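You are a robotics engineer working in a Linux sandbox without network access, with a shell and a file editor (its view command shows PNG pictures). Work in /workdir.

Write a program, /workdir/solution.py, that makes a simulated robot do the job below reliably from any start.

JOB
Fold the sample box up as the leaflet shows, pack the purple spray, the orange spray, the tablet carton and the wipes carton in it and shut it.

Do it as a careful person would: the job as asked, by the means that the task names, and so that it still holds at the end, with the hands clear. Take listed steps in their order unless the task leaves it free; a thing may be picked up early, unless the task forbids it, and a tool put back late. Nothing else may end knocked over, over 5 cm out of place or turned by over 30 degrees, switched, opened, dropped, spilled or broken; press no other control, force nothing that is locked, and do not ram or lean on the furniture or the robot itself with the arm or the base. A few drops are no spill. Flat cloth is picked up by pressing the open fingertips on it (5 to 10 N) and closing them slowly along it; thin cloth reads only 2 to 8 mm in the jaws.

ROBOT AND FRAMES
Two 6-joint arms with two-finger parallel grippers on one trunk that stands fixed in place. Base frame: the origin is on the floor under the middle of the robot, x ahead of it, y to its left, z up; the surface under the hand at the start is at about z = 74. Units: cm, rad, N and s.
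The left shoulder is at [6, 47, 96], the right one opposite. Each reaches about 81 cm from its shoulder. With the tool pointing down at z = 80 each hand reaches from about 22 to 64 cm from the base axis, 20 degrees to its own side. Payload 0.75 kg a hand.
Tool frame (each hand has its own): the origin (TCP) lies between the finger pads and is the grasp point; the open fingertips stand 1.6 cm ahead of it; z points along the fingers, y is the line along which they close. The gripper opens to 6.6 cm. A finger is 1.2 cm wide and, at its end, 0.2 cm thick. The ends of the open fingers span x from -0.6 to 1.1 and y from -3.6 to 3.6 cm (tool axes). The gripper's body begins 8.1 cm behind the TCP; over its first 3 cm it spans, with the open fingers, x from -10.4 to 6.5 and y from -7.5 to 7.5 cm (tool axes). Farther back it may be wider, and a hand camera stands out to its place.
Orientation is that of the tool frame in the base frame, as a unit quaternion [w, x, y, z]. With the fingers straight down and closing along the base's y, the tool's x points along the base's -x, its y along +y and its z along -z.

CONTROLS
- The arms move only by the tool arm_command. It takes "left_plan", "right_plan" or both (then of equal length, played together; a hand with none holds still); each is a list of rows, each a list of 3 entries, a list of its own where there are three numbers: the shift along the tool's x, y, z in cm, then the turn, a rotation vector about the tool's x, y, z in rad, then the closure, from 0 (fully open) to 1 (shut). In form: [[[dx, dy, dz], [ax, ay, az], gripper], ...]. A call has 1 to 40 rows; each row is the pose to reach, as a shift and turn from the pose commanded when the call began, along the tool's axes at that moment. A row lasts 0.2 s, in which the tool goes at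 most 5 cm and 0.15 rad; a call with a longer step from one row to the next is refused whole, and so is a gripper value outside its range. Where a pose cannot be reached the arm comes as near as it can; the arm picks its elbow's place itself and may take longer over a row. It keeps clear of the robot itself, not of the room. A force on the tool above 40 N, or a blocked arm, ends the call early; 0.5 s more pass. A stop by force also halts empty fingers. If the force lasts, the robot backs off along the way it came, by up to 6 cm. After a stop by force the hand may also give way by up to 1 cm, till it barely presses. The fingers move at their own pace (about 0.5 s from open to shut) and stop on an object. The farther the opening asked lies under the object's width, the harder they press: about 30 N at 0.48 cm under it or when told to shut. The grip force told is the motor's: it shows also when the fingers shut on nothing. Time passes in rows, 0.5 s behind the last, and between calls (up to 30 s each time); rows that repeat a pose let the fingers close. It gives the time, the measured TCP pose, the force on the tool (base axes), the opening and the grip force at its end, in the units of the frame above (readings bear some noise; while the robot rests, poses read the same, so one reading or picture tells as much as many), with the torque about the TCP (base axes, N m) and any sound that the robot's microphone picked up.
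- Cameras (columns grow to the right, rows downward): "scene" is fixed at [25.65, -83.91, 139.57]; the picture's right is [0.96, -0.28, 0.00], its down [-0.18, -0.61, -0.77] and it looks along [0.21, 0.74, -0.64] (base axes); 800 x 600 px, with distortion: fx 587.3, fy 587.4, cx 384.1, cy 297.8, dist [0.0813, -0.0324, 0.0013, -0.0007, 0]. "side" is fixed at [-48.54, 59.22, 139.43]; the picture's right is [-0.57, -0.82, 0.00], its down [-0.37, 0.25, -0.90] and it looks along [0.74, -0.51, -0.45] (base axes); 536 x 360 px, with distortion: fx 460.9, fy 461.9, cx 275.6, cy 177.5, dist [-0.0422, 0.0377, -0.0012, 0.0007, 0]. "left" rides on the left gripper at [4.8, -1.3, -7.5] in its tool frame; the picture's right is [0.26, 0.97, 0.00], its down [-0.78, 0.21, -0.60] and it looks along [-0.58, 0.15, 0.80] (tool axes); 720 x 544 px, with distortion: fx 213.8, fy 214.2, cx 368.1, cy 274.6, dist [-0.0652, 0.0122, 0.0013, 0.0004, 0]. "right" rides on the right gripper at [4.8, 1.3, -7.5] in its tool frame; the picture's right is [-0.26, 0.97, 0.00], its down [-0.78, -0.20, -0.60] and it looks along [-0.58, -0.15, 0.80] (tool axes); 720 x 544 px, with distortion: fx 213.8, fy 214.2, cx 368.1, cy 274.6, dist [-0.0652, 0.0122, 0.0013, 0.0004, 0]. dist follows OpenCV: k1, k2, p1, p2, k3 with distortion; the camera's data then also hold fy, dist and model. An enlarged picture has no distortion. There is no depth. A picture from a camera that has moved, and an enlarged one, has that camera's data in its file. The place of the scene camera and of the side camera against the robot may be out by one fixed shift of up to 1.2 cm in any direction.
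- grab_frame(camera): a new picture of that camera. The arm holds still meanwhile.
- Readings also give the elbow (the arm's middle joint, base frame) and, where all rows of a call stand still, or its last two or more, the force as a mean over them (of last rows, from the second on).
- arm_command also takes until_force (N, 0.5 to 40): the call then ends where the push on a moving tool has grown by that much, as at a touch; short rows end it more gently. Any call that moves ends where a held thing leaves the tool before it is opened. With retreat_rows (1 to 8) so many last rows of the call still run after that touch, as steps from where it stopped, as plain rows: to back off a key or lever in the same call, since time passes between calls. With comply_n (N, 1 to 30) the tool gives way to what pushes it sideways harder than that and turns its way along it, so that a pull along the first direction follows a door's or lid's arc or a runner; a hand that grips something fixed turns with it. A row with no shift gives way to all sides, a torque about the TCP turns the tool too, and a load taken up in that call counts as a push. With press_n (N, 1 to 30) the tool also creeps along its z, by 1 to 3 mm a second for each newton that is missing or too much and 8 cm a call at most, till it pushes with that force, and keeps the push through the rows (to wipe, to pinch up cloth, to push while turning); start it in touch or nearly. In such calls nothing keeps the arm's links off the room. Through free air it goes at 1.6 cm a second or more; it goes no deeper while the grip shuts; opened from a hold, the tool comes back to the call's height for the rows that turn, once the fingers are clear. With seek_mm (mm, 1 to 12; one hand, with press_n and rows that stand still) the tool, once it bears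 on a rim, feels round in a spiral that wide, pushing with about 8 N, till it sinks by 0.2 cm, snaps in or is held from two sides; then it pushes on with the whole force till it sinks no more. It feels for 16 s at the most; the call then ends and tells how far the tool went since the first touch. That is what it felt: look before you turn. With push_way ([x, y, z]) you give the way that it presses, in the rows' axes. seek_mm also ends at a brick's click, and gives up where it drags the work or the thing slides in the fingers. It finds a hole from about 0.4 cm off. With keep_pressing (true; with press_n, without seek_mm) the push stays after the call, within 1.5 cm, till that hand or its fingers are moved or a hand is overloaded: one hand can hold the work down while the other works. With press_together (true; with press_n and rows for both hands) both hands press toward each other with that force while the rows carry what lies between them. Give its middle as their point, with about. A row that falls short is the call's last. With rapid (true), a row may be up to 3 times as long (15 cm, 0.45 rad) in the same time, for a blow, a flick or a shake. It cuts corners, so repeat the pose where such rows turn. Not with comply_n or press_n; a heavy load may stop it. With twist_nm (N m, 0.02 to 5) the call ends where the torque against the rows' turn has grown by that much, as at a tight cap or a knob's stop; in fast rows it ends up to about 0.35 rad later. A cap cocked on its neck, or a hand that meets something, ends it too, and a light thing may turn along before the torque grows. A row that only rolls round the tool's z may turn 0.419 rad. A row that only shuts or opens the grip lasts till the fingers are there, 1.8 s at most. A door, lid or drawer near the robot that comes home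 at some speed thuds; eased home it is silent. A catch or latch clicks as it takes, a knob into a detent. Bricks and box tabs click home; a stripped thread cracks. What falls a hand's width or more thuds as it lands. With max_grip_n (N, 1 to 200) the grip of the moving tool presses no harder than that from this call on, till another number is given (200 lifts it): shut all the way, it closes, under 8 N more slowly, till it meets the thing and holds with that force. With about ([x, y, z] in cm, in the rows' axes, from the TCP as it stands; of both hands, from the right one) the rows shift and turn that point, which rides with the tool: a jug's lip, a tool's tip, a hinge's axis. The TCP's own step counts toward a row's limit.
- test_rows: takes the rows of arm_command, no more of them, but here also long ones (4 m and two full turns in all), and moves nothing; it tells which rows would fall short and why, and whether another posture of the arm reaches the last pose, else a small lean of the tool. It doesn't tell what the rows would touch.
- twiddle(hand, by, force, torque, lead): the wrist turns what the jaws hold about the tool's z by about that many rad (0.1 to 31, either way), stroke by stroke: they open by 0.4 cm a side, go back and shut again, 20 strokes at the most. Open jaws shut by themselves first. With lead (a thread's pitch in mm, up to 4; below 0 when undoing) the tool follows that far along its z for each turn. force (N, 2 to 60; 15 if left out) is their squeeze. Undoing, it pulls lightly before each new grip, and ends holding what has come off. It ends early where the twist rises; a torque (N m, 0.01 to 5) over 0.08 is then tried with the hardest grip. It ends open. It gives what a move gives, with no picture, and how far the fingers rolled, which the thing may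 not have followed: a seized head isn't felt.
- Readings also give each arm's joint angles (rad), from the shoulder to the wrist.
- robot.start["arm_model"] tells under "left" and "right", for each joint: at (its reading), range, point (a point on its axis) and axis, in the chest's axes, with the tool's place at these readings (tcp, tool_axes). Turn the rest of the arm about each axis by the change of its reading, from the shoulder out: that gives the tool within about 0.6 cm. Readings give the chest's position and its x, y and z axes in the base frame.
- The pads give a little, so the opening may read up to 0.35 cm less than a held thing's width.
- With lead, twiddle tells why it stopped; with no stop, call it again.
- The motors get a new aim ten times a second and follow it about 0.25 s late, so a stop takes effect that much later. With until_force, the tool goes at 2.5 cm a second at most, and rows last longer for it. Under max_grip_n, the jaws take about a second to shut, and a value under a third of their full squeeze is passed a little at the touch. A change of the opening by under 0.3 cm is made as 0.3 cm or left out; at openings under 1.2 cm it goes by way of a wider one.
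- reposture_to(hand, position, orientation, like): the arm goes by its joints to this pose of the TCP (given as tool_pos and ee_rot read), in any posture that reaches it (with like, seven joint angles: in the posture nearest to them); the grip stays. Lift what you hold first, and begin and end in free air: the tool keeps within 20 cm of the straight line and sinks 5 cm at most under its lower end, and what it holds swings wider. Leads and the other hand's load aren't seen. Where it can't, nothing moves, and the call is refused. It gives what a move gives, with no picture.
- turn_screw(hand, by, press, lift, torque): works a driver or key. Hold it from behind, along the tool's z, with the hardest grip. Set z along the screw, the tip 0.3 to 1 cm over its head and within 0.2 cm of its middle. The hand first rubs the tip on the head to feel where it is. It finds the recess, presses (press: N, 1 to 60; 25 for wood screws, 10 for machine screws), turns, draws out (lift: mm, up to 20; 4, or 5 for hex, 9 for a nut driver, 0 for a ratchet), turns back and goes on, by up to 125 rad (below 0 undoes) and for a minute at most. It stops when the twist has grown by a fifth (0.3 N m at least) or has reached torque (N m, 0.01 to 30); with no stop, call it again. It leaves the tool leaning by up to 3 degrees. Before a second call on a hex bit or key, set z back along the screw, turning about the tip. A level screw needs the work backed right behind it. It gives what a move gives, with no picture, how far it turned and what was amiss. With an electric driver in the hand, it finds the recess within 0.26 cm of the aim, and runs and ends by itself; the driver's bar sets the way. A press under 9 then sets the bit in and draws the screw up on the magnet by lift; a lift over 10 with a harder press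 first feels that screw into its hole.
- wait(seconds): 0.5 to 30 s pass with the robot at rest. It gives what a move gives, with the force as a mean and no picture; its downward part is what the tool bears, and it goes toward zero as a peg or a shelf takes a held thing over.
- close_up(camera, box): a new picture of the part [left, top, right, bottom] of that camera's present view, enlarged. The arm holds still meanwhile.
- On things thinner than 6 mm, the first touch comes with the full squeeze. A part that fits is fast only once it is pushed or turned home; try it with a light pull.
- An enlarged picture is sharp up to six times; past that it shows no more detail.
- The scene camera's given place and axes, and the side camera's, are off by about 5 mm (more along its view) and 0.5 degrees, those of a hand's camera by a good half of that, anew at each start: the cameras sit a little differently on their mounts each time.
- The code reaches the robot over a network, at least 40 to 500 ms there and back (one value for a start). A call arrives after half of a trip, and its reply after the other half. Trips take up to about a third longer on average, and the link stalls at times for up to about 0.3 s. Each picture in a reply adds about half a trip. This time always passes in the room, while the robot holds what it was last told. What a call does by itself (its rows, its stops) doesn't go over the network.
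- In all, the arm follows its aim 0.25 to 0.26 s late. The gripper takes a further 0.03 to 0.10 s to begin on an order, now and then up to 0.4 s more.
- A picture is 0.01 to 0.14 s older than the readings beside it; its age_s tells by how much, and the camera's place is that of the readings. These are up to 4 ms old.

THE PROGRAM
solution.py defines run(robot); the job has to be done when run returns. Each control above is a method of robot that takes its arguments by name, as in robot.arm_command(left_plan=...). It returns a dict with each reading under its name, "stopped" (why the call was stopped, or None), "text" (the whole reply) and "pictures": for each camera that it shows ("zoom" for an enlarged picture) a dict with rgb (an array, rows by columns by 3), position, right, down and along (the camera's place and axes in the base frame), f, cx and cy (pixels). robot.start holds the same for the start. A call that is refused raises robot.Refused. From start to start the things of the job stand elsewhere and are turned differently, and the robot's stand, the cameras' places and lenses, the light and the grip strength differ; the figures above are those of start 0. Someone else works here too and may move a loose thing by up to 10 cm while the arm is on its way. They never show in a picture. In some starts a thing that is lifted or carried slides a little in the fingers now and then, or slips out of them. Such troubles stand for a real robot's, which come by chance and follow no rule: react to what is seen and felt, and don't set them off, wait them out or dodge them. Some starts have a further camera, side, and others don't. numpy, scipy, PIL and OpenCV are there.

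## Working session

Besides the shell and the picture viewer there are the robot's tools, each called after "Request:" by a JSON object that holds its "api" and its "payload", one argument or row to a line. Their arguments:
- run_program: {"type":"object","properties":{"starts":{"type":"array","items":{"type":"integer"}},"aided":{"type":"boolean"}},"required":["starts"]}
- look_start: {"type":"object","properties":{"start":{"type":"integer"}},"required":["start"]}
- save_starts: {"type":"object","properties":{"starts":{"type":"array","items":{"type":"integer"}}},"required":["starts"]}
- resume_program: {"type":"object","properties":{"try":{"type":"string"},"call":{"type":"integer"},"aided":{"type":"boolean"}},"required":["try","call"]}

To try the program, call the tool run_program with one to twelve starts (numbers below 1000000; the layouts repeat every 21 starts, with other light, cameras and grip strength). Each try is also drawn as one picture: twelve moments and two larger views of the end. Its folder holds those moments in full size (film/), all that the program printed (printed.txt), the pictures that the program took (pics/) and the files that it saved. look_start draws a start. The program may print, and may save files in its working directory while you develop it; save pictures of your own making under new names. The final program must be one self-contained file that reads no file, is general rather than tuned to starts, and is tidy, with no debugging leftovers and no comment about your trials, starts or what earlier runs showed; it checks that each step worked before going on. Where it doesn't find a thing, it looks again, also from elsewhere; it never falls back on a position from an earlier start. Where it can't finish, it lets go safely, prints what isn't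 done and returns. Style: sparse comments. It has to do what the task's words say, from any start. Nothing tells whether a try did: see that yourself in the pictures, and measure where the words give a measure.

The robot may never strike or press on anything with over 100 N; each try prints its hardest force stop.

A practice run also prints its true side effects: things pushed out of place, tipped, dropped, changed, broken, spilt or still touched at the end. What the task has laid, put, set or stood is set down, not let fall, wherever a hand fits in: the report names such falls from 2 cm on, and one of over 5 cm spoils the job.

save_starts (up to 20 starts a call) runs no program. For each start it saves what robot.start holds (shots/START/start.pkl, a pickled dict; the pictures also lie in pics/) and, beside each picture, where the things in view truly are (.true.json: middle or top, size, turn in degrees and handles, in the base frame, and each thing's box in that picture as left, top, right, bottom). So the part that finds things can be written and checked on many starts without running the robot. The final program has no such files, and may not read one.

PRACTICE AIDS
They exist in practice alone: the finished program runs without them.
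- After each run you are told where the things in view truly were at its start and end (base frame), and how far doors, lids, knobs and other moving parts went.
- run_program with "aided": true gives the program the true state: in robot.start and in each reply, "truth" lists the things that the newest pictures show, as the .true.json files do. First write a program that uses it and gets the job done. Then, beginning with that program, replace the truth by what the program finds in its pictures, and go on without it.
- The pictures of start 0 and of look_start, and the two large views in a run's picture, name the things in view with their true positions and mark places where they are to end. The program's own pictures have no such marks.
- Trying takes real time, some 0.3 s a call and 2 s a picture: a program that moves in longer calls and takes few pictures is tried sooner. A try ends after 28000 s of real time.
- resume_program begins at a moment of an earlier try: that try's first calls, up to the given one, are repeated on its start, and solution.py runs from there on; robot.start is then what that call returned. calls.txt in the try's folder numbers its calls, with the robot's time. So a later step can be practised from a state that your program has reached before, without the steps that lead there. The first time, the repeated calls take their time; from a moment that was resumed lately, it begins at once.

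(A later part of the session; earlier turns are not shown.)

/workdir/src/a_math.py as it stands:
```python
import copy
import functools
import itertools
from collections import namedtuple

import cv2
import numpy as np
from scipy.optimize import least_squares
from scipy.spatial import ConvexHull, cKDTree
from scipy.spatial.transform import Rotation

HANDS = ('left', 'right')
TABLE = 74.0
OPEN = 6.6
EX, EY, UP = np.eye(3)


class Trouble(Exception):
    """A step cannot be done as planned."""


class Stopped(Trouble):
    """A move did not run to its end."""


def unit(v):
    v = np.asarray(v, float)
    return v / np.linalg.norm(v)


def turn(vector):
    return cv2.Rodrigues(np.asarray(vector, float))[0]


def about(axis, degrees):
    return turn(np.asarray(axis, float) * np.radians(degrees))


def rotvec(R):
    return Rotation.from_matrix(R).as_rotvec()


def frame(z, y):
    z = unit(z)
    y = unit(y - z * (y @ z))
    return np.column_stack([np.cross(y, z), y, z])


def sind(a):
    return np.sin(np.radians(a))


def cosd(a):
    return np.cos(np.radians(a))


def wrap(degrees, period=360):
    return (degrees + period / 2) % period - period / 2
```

```bash
cd /workdir; ls; cat b.sh lib.sh; wc -l src/*.py exp/*.py
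```

```text
b.sh
build.sh
exp
lib.sh
mock.py
peak.sh
pics
runs
shots
solution.py
src
start0
tmp
tools_montage.py
#!/bin/bash
cd /workdir; cat src/a_math.py src/b_arm.py src/c_box.py src/f_plan.py src/g_fold.py exp/truth_eyes.py "$@" > solution.py
#!/bin/bash
cd /workdir; cat src/[a-z]_*.py exp/truth_eyes.py > tmp/lib.py
    60 src/a_math.py
   213 src/b_arm.py
   165 src/c_box.py
   191 src/d_view.py
   218 src/f_plan.py
   619 src/g_fold.py
   204 src/h_eyes.py
    17 exp/base.py
    81 exp/bot.py
    11 exp/d1.py
    18 exp/e1.py
    25 exp/e10.py
     8 exp/e11.py
    27 exp/e12.py
    10 exp/e13.py
    23 exp/e2.py
    22 exp/e3.py
    26 exp/e4.py
    23 exp/e5.py
    14 exp/e6.py
    20 exp/e7.py
    18 exp/e8.py
    27 exp/e9.py
    31 exp/kin.py
    17 exp/m1.py
     7 exp/m10.py
     6 exp/m11.py
    14 exp/m12.py
    11 exp/m13.py
     6 exp/m14.py
    13 exp/m15.py
    20 exp/m16.py
    16 exp/m17.py
     7 exp/m2.py
    25 exp/m3.py
     9 exp/m4.py
     5 exp/m5.py
    22 exp/m6.py
     8 exp/m7.py
    19 exp/m8.py
    16 exp/m9.py
    10 exp/raw.py
    36 exp/truth_eyes.py
  2338 total
```

```bash
cd /workdir; cat src/a_math.py src/b_arm.py
```

```text
import copy
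import functools
import itertools
from collections import namedtuple

import cv2
import numpy as np
from scipy.optimize import least_squares
from scipy.spatial import ConvexHull, cKDTree
from scipy.spatial.transform import Rotation

HANDS = ('left', 'right')
TABLE = 74.0
OPEN = 6.6
EX, EY, UP = np.eye(3)


class Trouble(Exception):
    """A step cannot be done as planned."""


class Stopped(Trouble):
    """A move did not run to its end."""


def unit(v):
    v = np.asarray(v, float)
    return v / np.linalg.norm(v)


def turn(vector):
    return cv2.Rodrigues(np.asarray(vector, float))[0]


def about(axis, degrees):
    return turn(np.asarray(axis, float) * np.radians(degrees))


def rotvec(R):
    return Rotation.from_matrix(R).as_rotvec()


def frame(z, y):
    z = unit(z)
    y = unit(y - z * (y @ z))
    return np.column_stack([np.cross(y, z), y, z])


def sind(a):
    return np.sin(np.radians(a))


def cosd(a):
    return np.cos(np.radians(a))


def wrap(degrees, period=360):
    return (degrees + period / 2) % period - period / 2


# ---------------------------------------------------------------- arms

Pose = namedtuple('Pose', 'p R w push', defaults=(OPEN, (0, 0, 0)))
PRESSED = 7.5
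TIP_Z, TIP_X, TIP_HALF, TIP_THICK, FACE_LEAN = 1.6, 0.25, 0.58, 0.2, 0.1


def tip_pose(point, R, w, side=0, push=(0, 0, 0)):
    """Pose that puts the lowest corner of a fingertip (side -1 or 1; 0: between them) at point."""
    x = TIP_X - TIP_HALF * np.clip(R[2, 0] / 0.05, -1, 1)
    return Pose(point - R @ [x, side * (w / 2 + TIP_THICK), TIP_Z], R, w, push)


def blend(a, b, f):
    return Pose(a.p + (b.p - a.p) * f, a.R @ turn(rotvec(a.R.T @ b.R) * f), a.w + (b.w - a.w) * f,
                np.add(a.push, np.subtract(b.push, a.push) * f))


def angle_between(a, b):
    return np.arccos(np.clip((np.vdot(a.R, b.R) - 1) / 2, -1, 1))


def between(start, way, step, swing):
    """The poses of way with as many put between that no step is longer than step and swing."""
    rows = []
    for goal in way:
        n = max(np.linalg.norm(goal.p - start.p) / step, angle_between(start, goal) / swing,
                np.linalg.norm(np.subtract(goal.push, start.push)) / 5, abs(goal.w - start.w) / 1.5, 1)
        n = int(np.ceil(n - 1e-6))
        rows += [blend(start, goal, (i + 1) / n) for i in range(n)]
        start = goal
    return rows


class Arm:
    """Kinematics of one arm, its calibration, and what its soft joints have to be told."""
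    UPPER, CRANK, FORE, HAND = np.hypot(30, 6), np.arctan2(6, 30), 30.0, 20.0
    LOW = np.array([-3.054, -1.815, 0.035, -3.054, -1.832, -3.054])
    HIGH = np.array([3.054, 1.221, 3.106, 3.054, 2.199, 3.054])
    PLAY = np.array([3.5, 22, 10.5, 3.8, 6.3, 5.0]) / 1000
    STIFF = np.array([200, 200, 420, 100, 150, 20])
    FELT = np.array([0.3, 2.8, 2.1])

    def __init__(self, hand):
        self.hand = hand
        self.side = 1 if hand == 'left' else -1
        self.base = np.array([6.0, 47.0 * self.side, 96.0])
        self.sign = np.array([-self.side, 1, 1, -self.side, 1, -self.side])
        self.calibrate(np.zeros(12))
        self.q = self.goal = self.want = self.told = None
        self.trail = []
        self.lag = np.zeros(6)

    def calibrate(self, errors):
        """errors: joint offsets (rad), shift (cm) and tilt (rad) of the arm's foot."""
        self.offsets, self.shift, self.tilt = errors[:6], errors[6:9], turn(errors[9:12])

    def chain(self, q):
        a = q * self.sign
        R1 = turn(UP * a[0])
        elbow = self.base + R1 @ [np.sin(a[1] + self.CRANK), 0, np.cos(a[1] + self.CRANK)] * self.UPPER
        R3 = R1 @ turn(EY * (a[1] + a[2]))
        wrist = elbow + R3[:, 2] * self.FORE
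        R4 = R3 @ turn(UP * a[3])
        R = R4 @ turn(EY * a[4]) @ turn(UP * a[5])
        axes = np.array([UP, R1[:, 1], R1[:, 1], R3[:, 2], R4[:, 1], R[:, 2]]) * self.sign[:, None]
        return wrist + R[:, 2] * self.HAND, R, axes, np.array([self.base, self.base, elbow, wrist, wrist, wrist])

    def place(self, q):
        """Where the tool truly is at these joint readings."""
        p, R = self.chain(q + self.offsets)[:2]
        return self.base + self.shift + self.tilt @ (p - self.base), self.tilt @ R

    def solve(self, p, R):
        """Joint readings that truly put the tool there (nan out of reach); takes stacks of poses."""
        R = self.tilt.T @ R
        x, y, z = np.moveaxis((p - self.shift - self.base) @ self.tilt - R[..., 2] * self.HAND, -1, 0)
        c = (x * x + y * y + z * z - self.UPPER ** 2 - self.FORE ** 2) / (2 * self.UPPER * self.FORE)
        bend, waist = np.arccos(np.where(np.abs(c) <= 1, c, np.nan)), np.arctan2(y, x)
        rise = np.arctan2(np.hypot(x, y), z) - np.arctan2(self.FORE * np.sin(bend), self.UPPER + self.FORE * c)
        cw, sw, cf, sf = np.cos(waist), np.sin(waist), np.cos(rise + bend), np.sin(rise + bend)
        forearm = np.stack([cw * cf, sw * cf, -sf, -sw, cw, 0 * cw, cw * sf, sw * sf, cf], -1)
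        M = forearm.reshape(x.shape + (3, 3)) @ R
        q = [waist, rise - self.CRANK, bend + self.CRANK, np.arctan2(M[..., 1, 2], M[..., 0, 2]),
             np.arccos(np.clip(M[..., 2, 2], -1, 1)), np.arctan2(M[..., 2, 1], -M[..., 2, 0])]
        return np.stack(q, -1) * self.sign - self.offsets

    def slack(self, q):
        """How far (rad) the joints are from their stops and from a straight wrist."""
        room = np.minimum(np.minimum(q - self.LOW, self.HIGH - q).min(-1), q[..., 4] - 0.3)
        return np.nan_to_num(room, nan=-1.0)

    def sag(self, q):
        _, R, axes, _ = self.chain(q)
        hand = axes @ np.cross(UP, R[:, 2])
        upper, fore = np.sin(q[1] + self.CRANK), np.sin(q[1] + q[2])
        return np.array([0, 21 * upper + 12.5 * fore, 5.5 * fore, 8 * hand[3], 5 * hand[4], 0]) / 1000

    def reading(self, q, ways, push):
        """The force that would be read, friction and all, while the joints move those ways; takes stacks."""
        waist, shoulder, elbow = np.moveaxis(100 * self.FELT * (self.sign * ways)[..., :3], -1, 0)
        heading, a, b = q[..., 0] * self.sign[0], q[..., 1] + self.CRANK, q[..., 1] + q[..., 2]
        r, z = self.UPPER * np.sin(a) + self.FORE * np.sin(b), self.UPPER * np.cos(a) + self.FORE * np.cos(b)
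        size = self.FORE * self.UPPER * np.sin(a - b)
        out, round_ = (elbow * r - shoulder * self.FORE * np.sin(b)) / size, waist / r
        force = [out * np.cos(heading) - round_ * np.sin(heading), out * np.sin(heading) + round_ * np.cos(heading),
                 (elbow * z - shoulder * self.FORE * np.cos(b)) / size]
        return np.linalg.norm(np.stack(force, -1) + push, axis=-1)

    def aim(self, pose):
        """The pose to command next, allowing for sag, friction and the push that is wanted."""
        q = self.solve(pose.p, pose.R)
        if self.slack(q) < 0:
            raise Trouble(f'the {self.hand} arm cannot reach {np.round(pose.p)}')
        p, R, axes, points = self.chain(q)
        give = np.cross(axes, p + R[:, 2] * TIP_Z - points) @ pose.push / 100 / self.STIFF
        sag, play = self.sag(q), self.PLAY.copy()
        play[1] = 0.009 + 0.6 * max(sag[1], 0.012)
        moving = np.abs(q - self.goal) > 0.001
        if np.linalg.norm(pose.push) > PRESSED:
            # friction fades in a joint that stands still against something
            self.lag = np.clip((q - self.goal) / 0.002, -1, 1)
            moving[:] = True
        else:
            self.lag[moving] = np.sign(q - self.goal)[moving]
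        self.goal[moving] = q[moving]
        self.want = pose
        return Pose(*self.chain(self.goal + give - sag + play * self.lag)[:2], pose.w)


class Body:
    """Both arms and the calls that move them."""

    def __init__(self, robot):
        self.robot = robot
        self.arm = {h: Arm(h) for h in HANDS}
        self.clicks = 0
        self.read(robot.start)

    def read(self, reply):
        self.reply = reply
        self.clicks += sum(line.count('click') for line in reply['text'].splitlines() if line.startswith('heard'))
        for h, arm in self.arm.items():
            arm.q = np.delete(reply[h + '_joint angles'], 2)

    def opening(self, hand):
        return self.reply[hand + '_opening']

    def squeeze(self, hand):
        return self.reply[hand + '_finger_force']

    def pose(self, hand):
        return Pose(*self.arm[hand].place(self.arm[hand].q), self.opening(hand))

    def rezero(self, hand):
        """Command an absolute pose at the arm's present place, since rows count from the last command."""
        arm = self.arm[hand]
        q = np.clip(arm.q - arm.sag(arm.q), arm.LOW + 0.005, arm.HIGH - 0.005)
        p, R = arm.chain(q)[:2]
        try:
            self.read(self.robot.reposture_to(
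                hand=hand, position=p.tolist(), like=np.insert(q, 2, 0).tolist(),
                orientation=np.roll(Rotation.from_matrix(R).as_quat(), 1).tolist()))
        except self.robot.Refused:
            pass
        w = arm.want.w if arm.want else self.opening(hand)
        arm.told, arm.goal, arm.want = Pose(p, R, w), arm.q.copy(), self.pose(hand)._replace(w=w)
        arm.lag = np.clip((q + arm.sag(q) - arm.q) / arm.PLAY, -1, 1)

    def move(self, ways, step=2.0, swing=0.08, **options):
        """Take each hand through its list of poses."""
        for h in ways:
            if self.arm[h].told is None:
                self.rezero(h)
        rows = {h: between(self.arm[h].want, way + way[-1:] * int(np.linalg.norm(way[-1].push) > PRESSED), step, swing)
                for h, way in ways.items()}
        count = max(map(len, rows.values()))
        try:
            aims = [{h: self.arm[h].told for h in ways}]
            for i in range(count):
                last, aim = aims[-1], {h: self.arm[h].aim(rows[h][min(i, len(rows[h]) - 1)]) for h in ways}
                n = max(int(max(np.linalg.norm(aim[h].p - last[h].p) / 4.9, angle_between(aim[h], last[h]) / 0.147))
                        for h in ways) + 1
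                aims += [{h: blend(last[h], aim[h], (k + 1) / n) for h in ways} for k in range(n)]
            for h in ways:
                self.arm[h].trail += rows[h]
            while len(aims) > 1:
                n = next((i for i, aim in enumerate(aims[1:41]) if max(angle_between(aim[h], aims[0][h]) for h in ways) > 2.6), 40)
                self.send({h: [aim[h] for aim in aims[1:n + 1]] for h in ways}, options)
                aims = aims[n:]
        except Trouble:
            for h in ways:
                self.arm[h].told = None
            raise

    def send(self, aims, options):
        plans = {}
        for h, rows in aims.items():
            told = self.arm[h].told
            plans[h + '_plan'] = [[((a.p - told.p) @ told.R).tolist(), rotvec(told.R.T @ a.R).tolist(),
                                   float(np.clip(1 - a.w / OPEN, 0, 1))] for a in rows]
        try:
            verdict = self.robot.test_rows(**plans)
            if any('fall short' in key for key in verdict):
                raise Stopped('a move would fall short: ' + verdict['text'])
            self.read(self.robot.arm_command(**plans, **options))
        except self.robot.Refused as why:
            raise Stopped(f'a move was refused: {why}')
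        if self.reply['stopped']:
            raise Stopped(f"{self.reply['stopped'].split(' (the readings')[0].split(';')[0]}, of {len(next(iter(aims.values())))} rows")
        for h, rows in aims.items():
            self.arm[h].told = rows[-1]
```

```bash
cd /workdir; cat src/c_box.py src/f_plan.py
```

```text
# ---------------------------------------------------------------- the box and the hand as shapes

CARD = 0.3
Panel = namedtuple('Panel', 'parent hinge out outline')


def box_panels():
    """The blank, laid flat: +y is the front, -y the lid; '+' names the side at +x."""
    def whole(half):
        return half + [(-x, y) for x, y in half[::-1]]

    spec = {
        'floor': (None, (0, 0), (0, 0), whole([(9.65, -8.15), (9.65, 8.15)])),
        'front': ('floor', (0, 8.15), (0, 1), whole([(9.7, 8.15), (9.7, 12.95)])),
        'rim': ('front', (0, 12.95), (0, 1), whole([(9.35, 12.95), (9.3, 13.64)])),
        'inner': ('rim', (0, 13.64), (0, 1), whole([(9.3, 13.64), (9.0, 18.2), (6.9, 18.2), (6.8, 18.48),
                                                    (3.8, 18.48), (3.67, 18.2)])),
        'back': ('floor', (0, -8.15), (0, -1), whole([(9.7, -8.15), (9.7, -12.98)])),
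        'lid': ('back', (0, -12.98), (0, -1), whole([(9.18, -12.98), (9.18, -28.3)])),
        'flap': ('lid', (0, -28.3), (0, -1), whole([(8.65, -28.3), (7.5, -32.25)])),
    }
    paired = {
        'side': ('floor', (9.65, 0), (1, 0), [(9.65, -7.83), (14.42, -7.83), (14.42, 7.83), (9.65, 7.83)]),
        'fore ear': ('side', (12, 7.83), (0, 1), [(9.9, 7.83), (14.2, 7.83), (14.2, 11.7), (13.2, 13.72), (9.9, 13.72)]),
        'rear ear': ('side', (12, -7.83), (0, -1),
                     [(9.9, -7.83), (14.2, -7.83), (14.2, -11.45), (13.2, -13.4), (9.9, -13.4)]),
        'wing': ('lid', (9.18, -22), (1, 0), [(9.18, -13.0), (11.5, -15.3), (13.1, -18), (13.1, -26.1), (9.18, -27.6)]),
    }
    for name, (parent, hinge, out, outline) in paired.items():
        for mark, m in (('+', (1, 1)), ('-', (-1, 1))):
            spec[name + mark] = (parent + mark * (parent == 'side'), np.multiply(hinge, m), np.multiply(out, m),
                                 np.multiply(outline, m))
    panels = {}
    for name, (parent, hinge, out, outline) in spec.items():
        outline = np.array(outline, float)
        if cv2.contourArea(outline.astype('f4'), True) < 0:
            outline = outline[::-1]
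        panels[name] = Panel(parent, np.array([*hinge, CARD / 2]), np.array([*out, 0.0]),
                             np.column_stack([outline, np.full(len(outline), CARD / 2)]))
    return panels


def panel_points(panel):
    corners = panel.outline
    points = [np.linspace(a, b, int(np.linalg.norm(b - a) / 0.5) + 1, endpoint=False)
              for a, b in zip(corners, np.roll(corners, -1, 0))]
    low, high = corners.min(0), corners.max(0)
    inside = [(x, y, CARD / 2) for x in np.arange(low[0] + 1, high[0], 1.2) for y in np.arange(low[1] + 1, high[1], 1.2)
              if cv2.pointPolygonTest(corners[:, :2].astype('f4'), (x, y), False) > 0]
    return np.vstack(points + [np.reshape(inside, (-1, 3))])


PANELS = box_panels()
PANEL_POINTS = {name: panel_points(panel) for name, panel in PANELS.items()}
CREASES = [name for name in PANELS if name != 'floor']


@functools.lru_cache(256)
def panel_frames(angles):
    """For each panel (R, t) from the flat blank into the box's frame."""
    frames = {'floor': (np.eye(3), np.zeros(3))}
    for name, angle in zip(CREASES, angles):
        panel = PANELS[name]
        R, t = frames[panel.parent]
        fold = about(np.cross(panel.out, UP), angle)
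        frames[name] = (R @ fold, R @ (panel.hinge - fold @ panel.hinge) + t)
    return frames


class Box:
    """Where the box stands and how far each crease is folded (degrees)."""

    def __init__(self, x, y, yaw, angles=None):
        self.x, self.y, self.yaw = x, y, yaw
        self.angles = dict(angles or dict.fromkeys(CREASES, 0.0))

    @property
    def origin(self):
        return np.array([self.x, self.y, TABLE])

    @property
    def R(self):
        return about(UP, self.yaw)

    def world(self, points):
        return np.asarray(points) @ self.R.T + self.origin

    def local(self, points):
        return (np.asarray(points) - self.origin) @ self.R

    def poses(self, poses):
        R = self.R
        return [Pose(R @ a.p + self.origin, R @ a.R, a.w, R @ a.push) for a in poses]

    def local_pose(self, pose):
        return Pose(self.local(pose.p), self.R.T @ pose.R, pose.w, np.dot(pose.push, self.R))

    def folded(self, change):
        return Box(self.x, self.y, self.yaw, {**self.angles, **change})

    def stepped(self, step):
        """The box moved by step: x, y, yaw and then the folds."""
        angles = {name: self.angles[name] + more for name, more in zip(CREASES, step[3:])}
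        return Box(self.x + step[0], self.y + step[1], self.yaw + step[2], {**self.angles, **angles})

    def frames(self):
        return panel_frames(tuple(self.angles[name] for name in CREASES))

    def at(self, name, flat):
        R, t = self.frames[name]
        return np.asarray(flat) @ R.T + t

    def points(self, names=PANELS):
        return np.vstack([self.at(name, PANEL_POINTS[name]) for name in names])

    def top(self):
        return self.points()[:, 2].max()


def block(xs, ys, zs):
    return np.array(list(itertools.product(xs, ys, zs)), float)


FINGER = np.vstack([block((TIP_X - TIP_HALF, TIP_X + TIP_HALF), (0, TIP_THICK), (TIP_Z,)),
                    block((-2.6, 2.4), (0.55, 2.45), (-3.8,)), block((-2.95, 2.85), (0.7, 2.7), (-5.3,)),
                    block((-2.0, 2.0), (0.9, 2.8), (-7.8,))])
HOUSING = [block((-1.9, 1.9), (-7.6, 7.6), (-7.7, -10.3)), block((-3.4, 3.4), (-7.6, 7.6), (-9.8, -10.3)),
           block((1.8, 6.5), (-2.7, 2.7), (-7.3, -9.9)), block((-4.2, 3.2), (-3.6, 3.6), (-9.0, -23.0)),
           np.vstack([block((-10.2,), (-2.4, 2.4), (-9.8,)), block((-11.4,), (-2.4, 2.4), (-12.2,)),
                      block((-7.4, -4.0), (-2.4, 2.4), (-14.2,)), block((-4.0,), (-2.4, 2.4), (-11.5,))])]
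FINGER_FACES = ConvexHull(FINGER).equations
HOUSING_FACES = [ConvexHull(part).equations for part in HOUSING]
HOUSING_POINTS = np.vstack(HOUSING)
HOUSING_CLOUD = np.unique([(a + b) / 2 for part in HOUSING for a in part for b in part], axis=0)


def finger_corners(w):
    one = FINGER + [0, w / 2, 0]
    return np.vstack([one, one * [1, -1, 1]])


def finger_gap(pose, points):
    """About how far the nearest of the points is from the fingers (below 0: inside)."""
    local = (points - pose.p) @ pose.R
    local[:, 1] = np.abs(local[:, 1]) - pose.w / 2
    return (local @ FINGER_FACES[:, :3].T + FINGER_FACES[:, 3]).max(1).min(initial=99)


def housing_gap(pose, points):
    local = (points - pose.p) @ pose.R
    local = local[(local[:, 2] < -2) & (np.abs(local[:, :2]) < 16).all(1)]
    return min((local @ faces[:, :3].T + faces[:, 3]).max(1).min(initial=99) for faces in HOUSING_FACES)


def hands_gap(a, b):
    """About how far two hands are from each other."""
    gaps = []
    for one, other in ((a, b), (b, a)):
        points = np.vstack([finger_corners(one.w), HOUSING_CLOUD]) @ one.R.T + one.p
        gaps += [housing_gap(other, points), finger_gap(other, points)]
    return min(gaps)


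# ---------------------------------------------------------------- choosing and reaching a way to work

Option = namedtuple('Option', 'cost poses folds touches pin args team held', defaults=([], None, None, None, None))
Choice = namedtuple('Choice', 'hand option hold place')
PLATFORM_X, PLATFORM_TOP = 18.5, 88.5
WORK_X, WORK_Y = 58.0, -44.0
LEANS = (0, 12, -12, 24, -24, 34, -34, 42, -42)
DOWN = frame(-UP, EY)


def other(hand):
    return HANDS[hand == 'left']


def attitudes(leans):
    """(lean, orientation) of a hand that points down, leaning and spun every way."""
    return [(lean, about([cosd(heading), sind(heading), 0], lean) @ about(UP, spin) @ DOWN) for lean in leans
            for heading in range(0, 360 if lean else 1, 45) for spin in range(0, 360, 45)]


def hand_corners(pose):
    return np.vstack([finger_corners(pose.w), HOUSING_POINTS]) @ pose.R.T + pose.p


def shifted(pose, by):
    return pose._replace(p=pose.p + by, push=(0, 0, 0))


def lifted(pose, height):
    """The pose raised till no part of the hand is lower than height."""
    return shifted(pose, UP * max(0.0, height - hand_corners(pose)[:, 2].min()))


def standing(point, R, w=0.0):
    """The pose whose fingertips just stand on point."""
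    pose = Pose(point - R @ [TIP_X, 0, TIP_Z], R, w)
    return shifted(pose, UP * (point[2] - (finger_corners(w) @ R[2]).min() - pose.p[2]))


class Planner:
    """Picks the hands, their leans and, if need be, a better place for the box; takes the hands there."""

    def __init__(self, body):
        self.body = body
        self.box = self.home = self.table_edge = None
        self.things, self.platform = np.zeros((0, 3)), PLATFORM_X
        self.caution, self.failed, self.barred, self.nudge = 0.0, [], [], dict.fromkeys(HANDS, 0.0)

    def clear_height(self):
        return max(self.box.top, 4.0) + 2.5

    def hover(self, pose):
        return lifted(pose, self.clear_height())

    def clears_box(self, option):
        others = [n for n in PANELS if n not in option.touches]
        steps = list(zip(option.poses, option.folds))
        for pose, folds in (steps[0], steps[-1]):
            steps += [(blend(pose, self.hover(pose), f), folds) for f in (0.25, 0.5, 0.75)]
        for pose, folds in steps:
            box = self.box.folded(folds)
            raised = box.points(others)
            if ((HOUSING_POINTS @ pose.R[2]).min() + pose.p[2] < 1.3 or housing_gap(pose, box.points()) < 0.8
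                    or finger_gap(pose, raised[raised[:, 2] > 0.5]) < 0.3):
                return False
        return True

    def in_room(self, points):
        """Whether the points stay over the near part of the table or over ground that the blank has covered."""
        X, Y, height = self.home.local(points).T
        x, y = points[:, 0] - 0.4 * height, points[:, 1] + 1.3 * height
        return (((x < WORK_X) & (y > WORK_Y)) | ((X - 0.4 * height < 15.5) & (Y + 1.3 * height > -33.5) & (y > WORK_Y - 4))).all()

    def clears_room(self, poses):
        for pose in poses:
            corners = hand_corners(pose)
            if not self.in_room(corners):
                return False
            if len(self.things) and min(housing_gap(pose, self.things), finger_gap(pose, self.things)) < 0.5:
                return False
        return True

    def peak(self, hand, poses):
        """The greatest force that will be read on the way through the poses."""
        arm = self.body.arm[hand]
        q = arm.solve(np.array([a.p for a in poses]), np.array([a.R for a in poses]))
        return arm.reading(q[1:], np.clip(np.diff(q, axis=0) / 0.002, -1, 1), np.array([a.push for a in poses[1:]])).max()

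    def strain(self, hand, poses, origins, turns):
        """For each place of the box, how near the arm comes to its stops and to a stop by force (inf: beyond)."""
        arm = self.body.arm[hand]
        p, push = [np.array([getattr(a, part) for a in poses], float) @ turns.transpose(0, 2, 1) for part in ('p', 'push')]
        q = arm.solve(p + origins[:, None], turns[:, None] @ np.array([a.R for a in poses]))
        slack, steps = arm.slack(q).min(1), np.diff(q, axis=1)
        cost, fit = np.full(len(q), np.inf), (slack > 0.06) & (np.abs(steps) < 2.0).all((1, 2))
        if fit.any():
            q, push, ways = q[fit], push[fit], np.clip(steps[fit] / 0.015, -1, 1)
            lesser = np.minimum(np.abs(push[:, :-1]), np.abs(push[:, 1:])) * np.sign(push[:, 1:])
            peak = np.hstack([arm.reading(q[:, :-1], ways, lesser), arm.reading(q[:, 1:], ways, push[:, 1:]),
                              arm.reading(q[:, [0, -1]], np.array([0, 1, -1, 0, 0.5, 0]), 0)]).max(1)
            cost[fit] = ((np.maximum(0.25 - slack[fit], 0) * 6) ** 2 + (np.maximum(peak + self.caution - 28, 0) / 4) ** 3
                         + np.where(peak < 40, 0, np.inf))
        return cost

    def places(self):
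        """Places for the box on ground that it has covered or toward the robot; it can be turned by a raised wall."""
        box, found = self.box, []
        outline = box.points()
        outline = np.vstack([outline[ConvexHull(outline[:, :2]).vertices], outline[::12]])
        yaws = [yaw for yaw in range(-36, 37, 12) if self.raised_walls() and 5 < abs(yaw - box.yaw) < 42]
        for x, y, yaw in itertools.product(np.arange(-14, 13, 2), np.arange(-12, 13, 3), [box.yaw] + yaws):
            there = Box(box.x + x, box.y + y, yaw, box.angles)
            points = there.world(outline)
            if any(np.linalg.norm(there.origin - a.origin) + abs(yaw - a.yaw) / 4 < 3.5 for a in self.barred):
                continue
            if ((x or y or yaw != box.yaw) and there.x > self.table_edge + 5 and points[:, 0].min() > 12
                    and points[:, 1].max() < max(self.home.y + 20, 12) and self.in_room(points)
                    and (not len(self.things) or cKDTree(self.things[:, :2]).query(points[:, :2])[0].min() > 1.5)):
                found.append(there)
        return found

    def raised_walls(self):
        return [mark for mark in '+-' if self.box.angles['side' + mark] > 66]

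    def ranked(self, hand, options, places, toll):
        """(cost for each place of the box, option, its poses from hover to hover) of those in reach, the cheapest first."""
        origins, turns = np.array([box.origin for box in places]), np.array([box.R for box in places])
        found = []
        for option in options:
            poses = [self.hover(option.poses[0]), *option.poses, self.hover(option.poses[-1])]
            cost = option.cost + toll + self.strain(hand, poses, origins, turns)
            cost += 3 * sum(hand == who and np.trace(R.T @ poses[0].R) > 2.97 for who, R in self.failed)
            if option.pin is not None:
                cost[turns[:, 0] @ option.pin + origins[:, 0] < self.table_edge + 1] = np.inf
            if np.isfinite(cost.min()):
                corners = np.vstack([hand_corners(pose) for pose in poses])
                low = corners[corners[:, 2] < PLATFORM_TOP - TABLE]
                cost[(low @ turns[:, 0].T).min(0, initial=99) + origins[:, 0] < self.platform] = np.inf
            if np.isfinite(cost.min()):
                found.append((cost, option, poses))
        return sorted(found, key=lambda entry: entry[0].min())

    def choose(self, options, hands=HANDS, holds=None, may_shift=True):
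        """The best way to do one of the options, with the other hand at one of the holds if any are given."""
        verdicts = {}
        cost, choice = self.search(options, hands, holds, [self.box], verdicts)
        if cost > 2.5 and may_shift:
            choice = self.search(options, hands, holds, self.places(), verdicts, cost)[1] or choice
        if not choice:
            raise Trouble('no hand can get there')
        return choice

    def search(self, options, hands, holds, places, verdicts, best=np.inf):
        toll = np.array([0 if box is self.box else 2 + 0.1 * np.linalg.norm(box.origin - self.box.origin)
                         + 0.02 * abs(box.yaw - self.box.yaw) for box in places])
        pairs = []
        for hand in hands if places else ():
            work = self.ranked(hand, options, places, toll)
            rest = self.ranked(other(hand), holds, places, 0) if holds is not None and work else [(0 * toll, None, [])]
            costs = np.array([b[0] for b in rest]).reshape(-1, len(places))
            pairs += [(least, hand, a, b) for a in work for b, least in zip(rest, (a[0] + costs).min(1)) if least < best]

        def usable(option):
            if id(option) not in verdicts:
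                verdicts[id(option)] = option is None or self.clears_box(option)
            return verdicts[id(option)]

        choice, patience = None, 4000
        for least, hand, (cost, option, poses), (more, hold, held) in sorted(pairs, key=lambda pair: pair[0]):
            if least >= best or not patience:
                break
            if hold and hold.team != option.team or not (usable(option) and usable(hold)):
                continue
            patience -= 1
            if hold and any(hands_gap(a, b) < 2.0 for b in held[:2] for a in poses[:option.held][::-1]):
                continue
            cost = cost + more
            for k in np.argsort(cost)[:30]:
                if cost[k] < best and self.clears_room(places[k].poses(poses + held)):
                    best, choice = cost[k], Choice(hand, option, hold, places[k])
        return best, choice

    def go(self, hand, poses, step=2.0, **options):
        """Move through poses that are given in the box's frame."""
        self.body.move({hand: [a._replace(p=a.p + UP * self.nudge[hand]) for a in self.box.poses(poses)]}, step, **options)

    def route(self, hand, goal):
        """A way to a pose in free air, by the joints and over the box."""
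        arm = self.body.arm[hand]
        height = TABLE + (self.clear_height() if self.box else 15.0) - 0.3
        start = lifted(self.body.pose(hand), height)
        a, b = arm.solve(start.p, start.R), arm.solve(goal.p, goal.R)
        if min(arm.slack(a), arm.slack(b)) < 0:
            raise Trouble(f'the {hand} arm cannot get over the box')
        steps = np.linspace(0, 1, int(np.abs(b - a).max() / 0.24) + 2)[1:-1]
        return [start] + [lifted(Pose(*arm.place(a + (b - a) * f), start.w + (goal.w - start.w) * f), height)
                          for f in steps] + [goal]

    def travel(self, hand, goal):
        self.body.rezero(hand)
        self.body.arm[hand].trail, self.nudge[hand] = [], 0.0
        self.body.move({hand: self.route(hand, goal)}, step=3.8, swing=0.125)
        self.body.arm[hand].trail = []

    def park(self, hand):
        goal = Pose(np.array([27.0, 36.0 * self.body.arm[hand].side, 98.0]), DOWN)
        if np.linalg.norm(self.body.pose(hand).p - goal.p) > 3:
            self.travel(hand, goal)

    def come_over(self, hand, pose):
        """Bring the hand over a pose that is given in the box's frame; the other one makes way if need be."""
        goal = self.box.poses([self.hover(pose)])[0]
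        there = self.body.pose(other(hand))
        if min(hands_gap(a, there) for a in self.route(hand, goal)) < 2.0:
            self.park(other(hand))
        self.travel(hand, goal)
```

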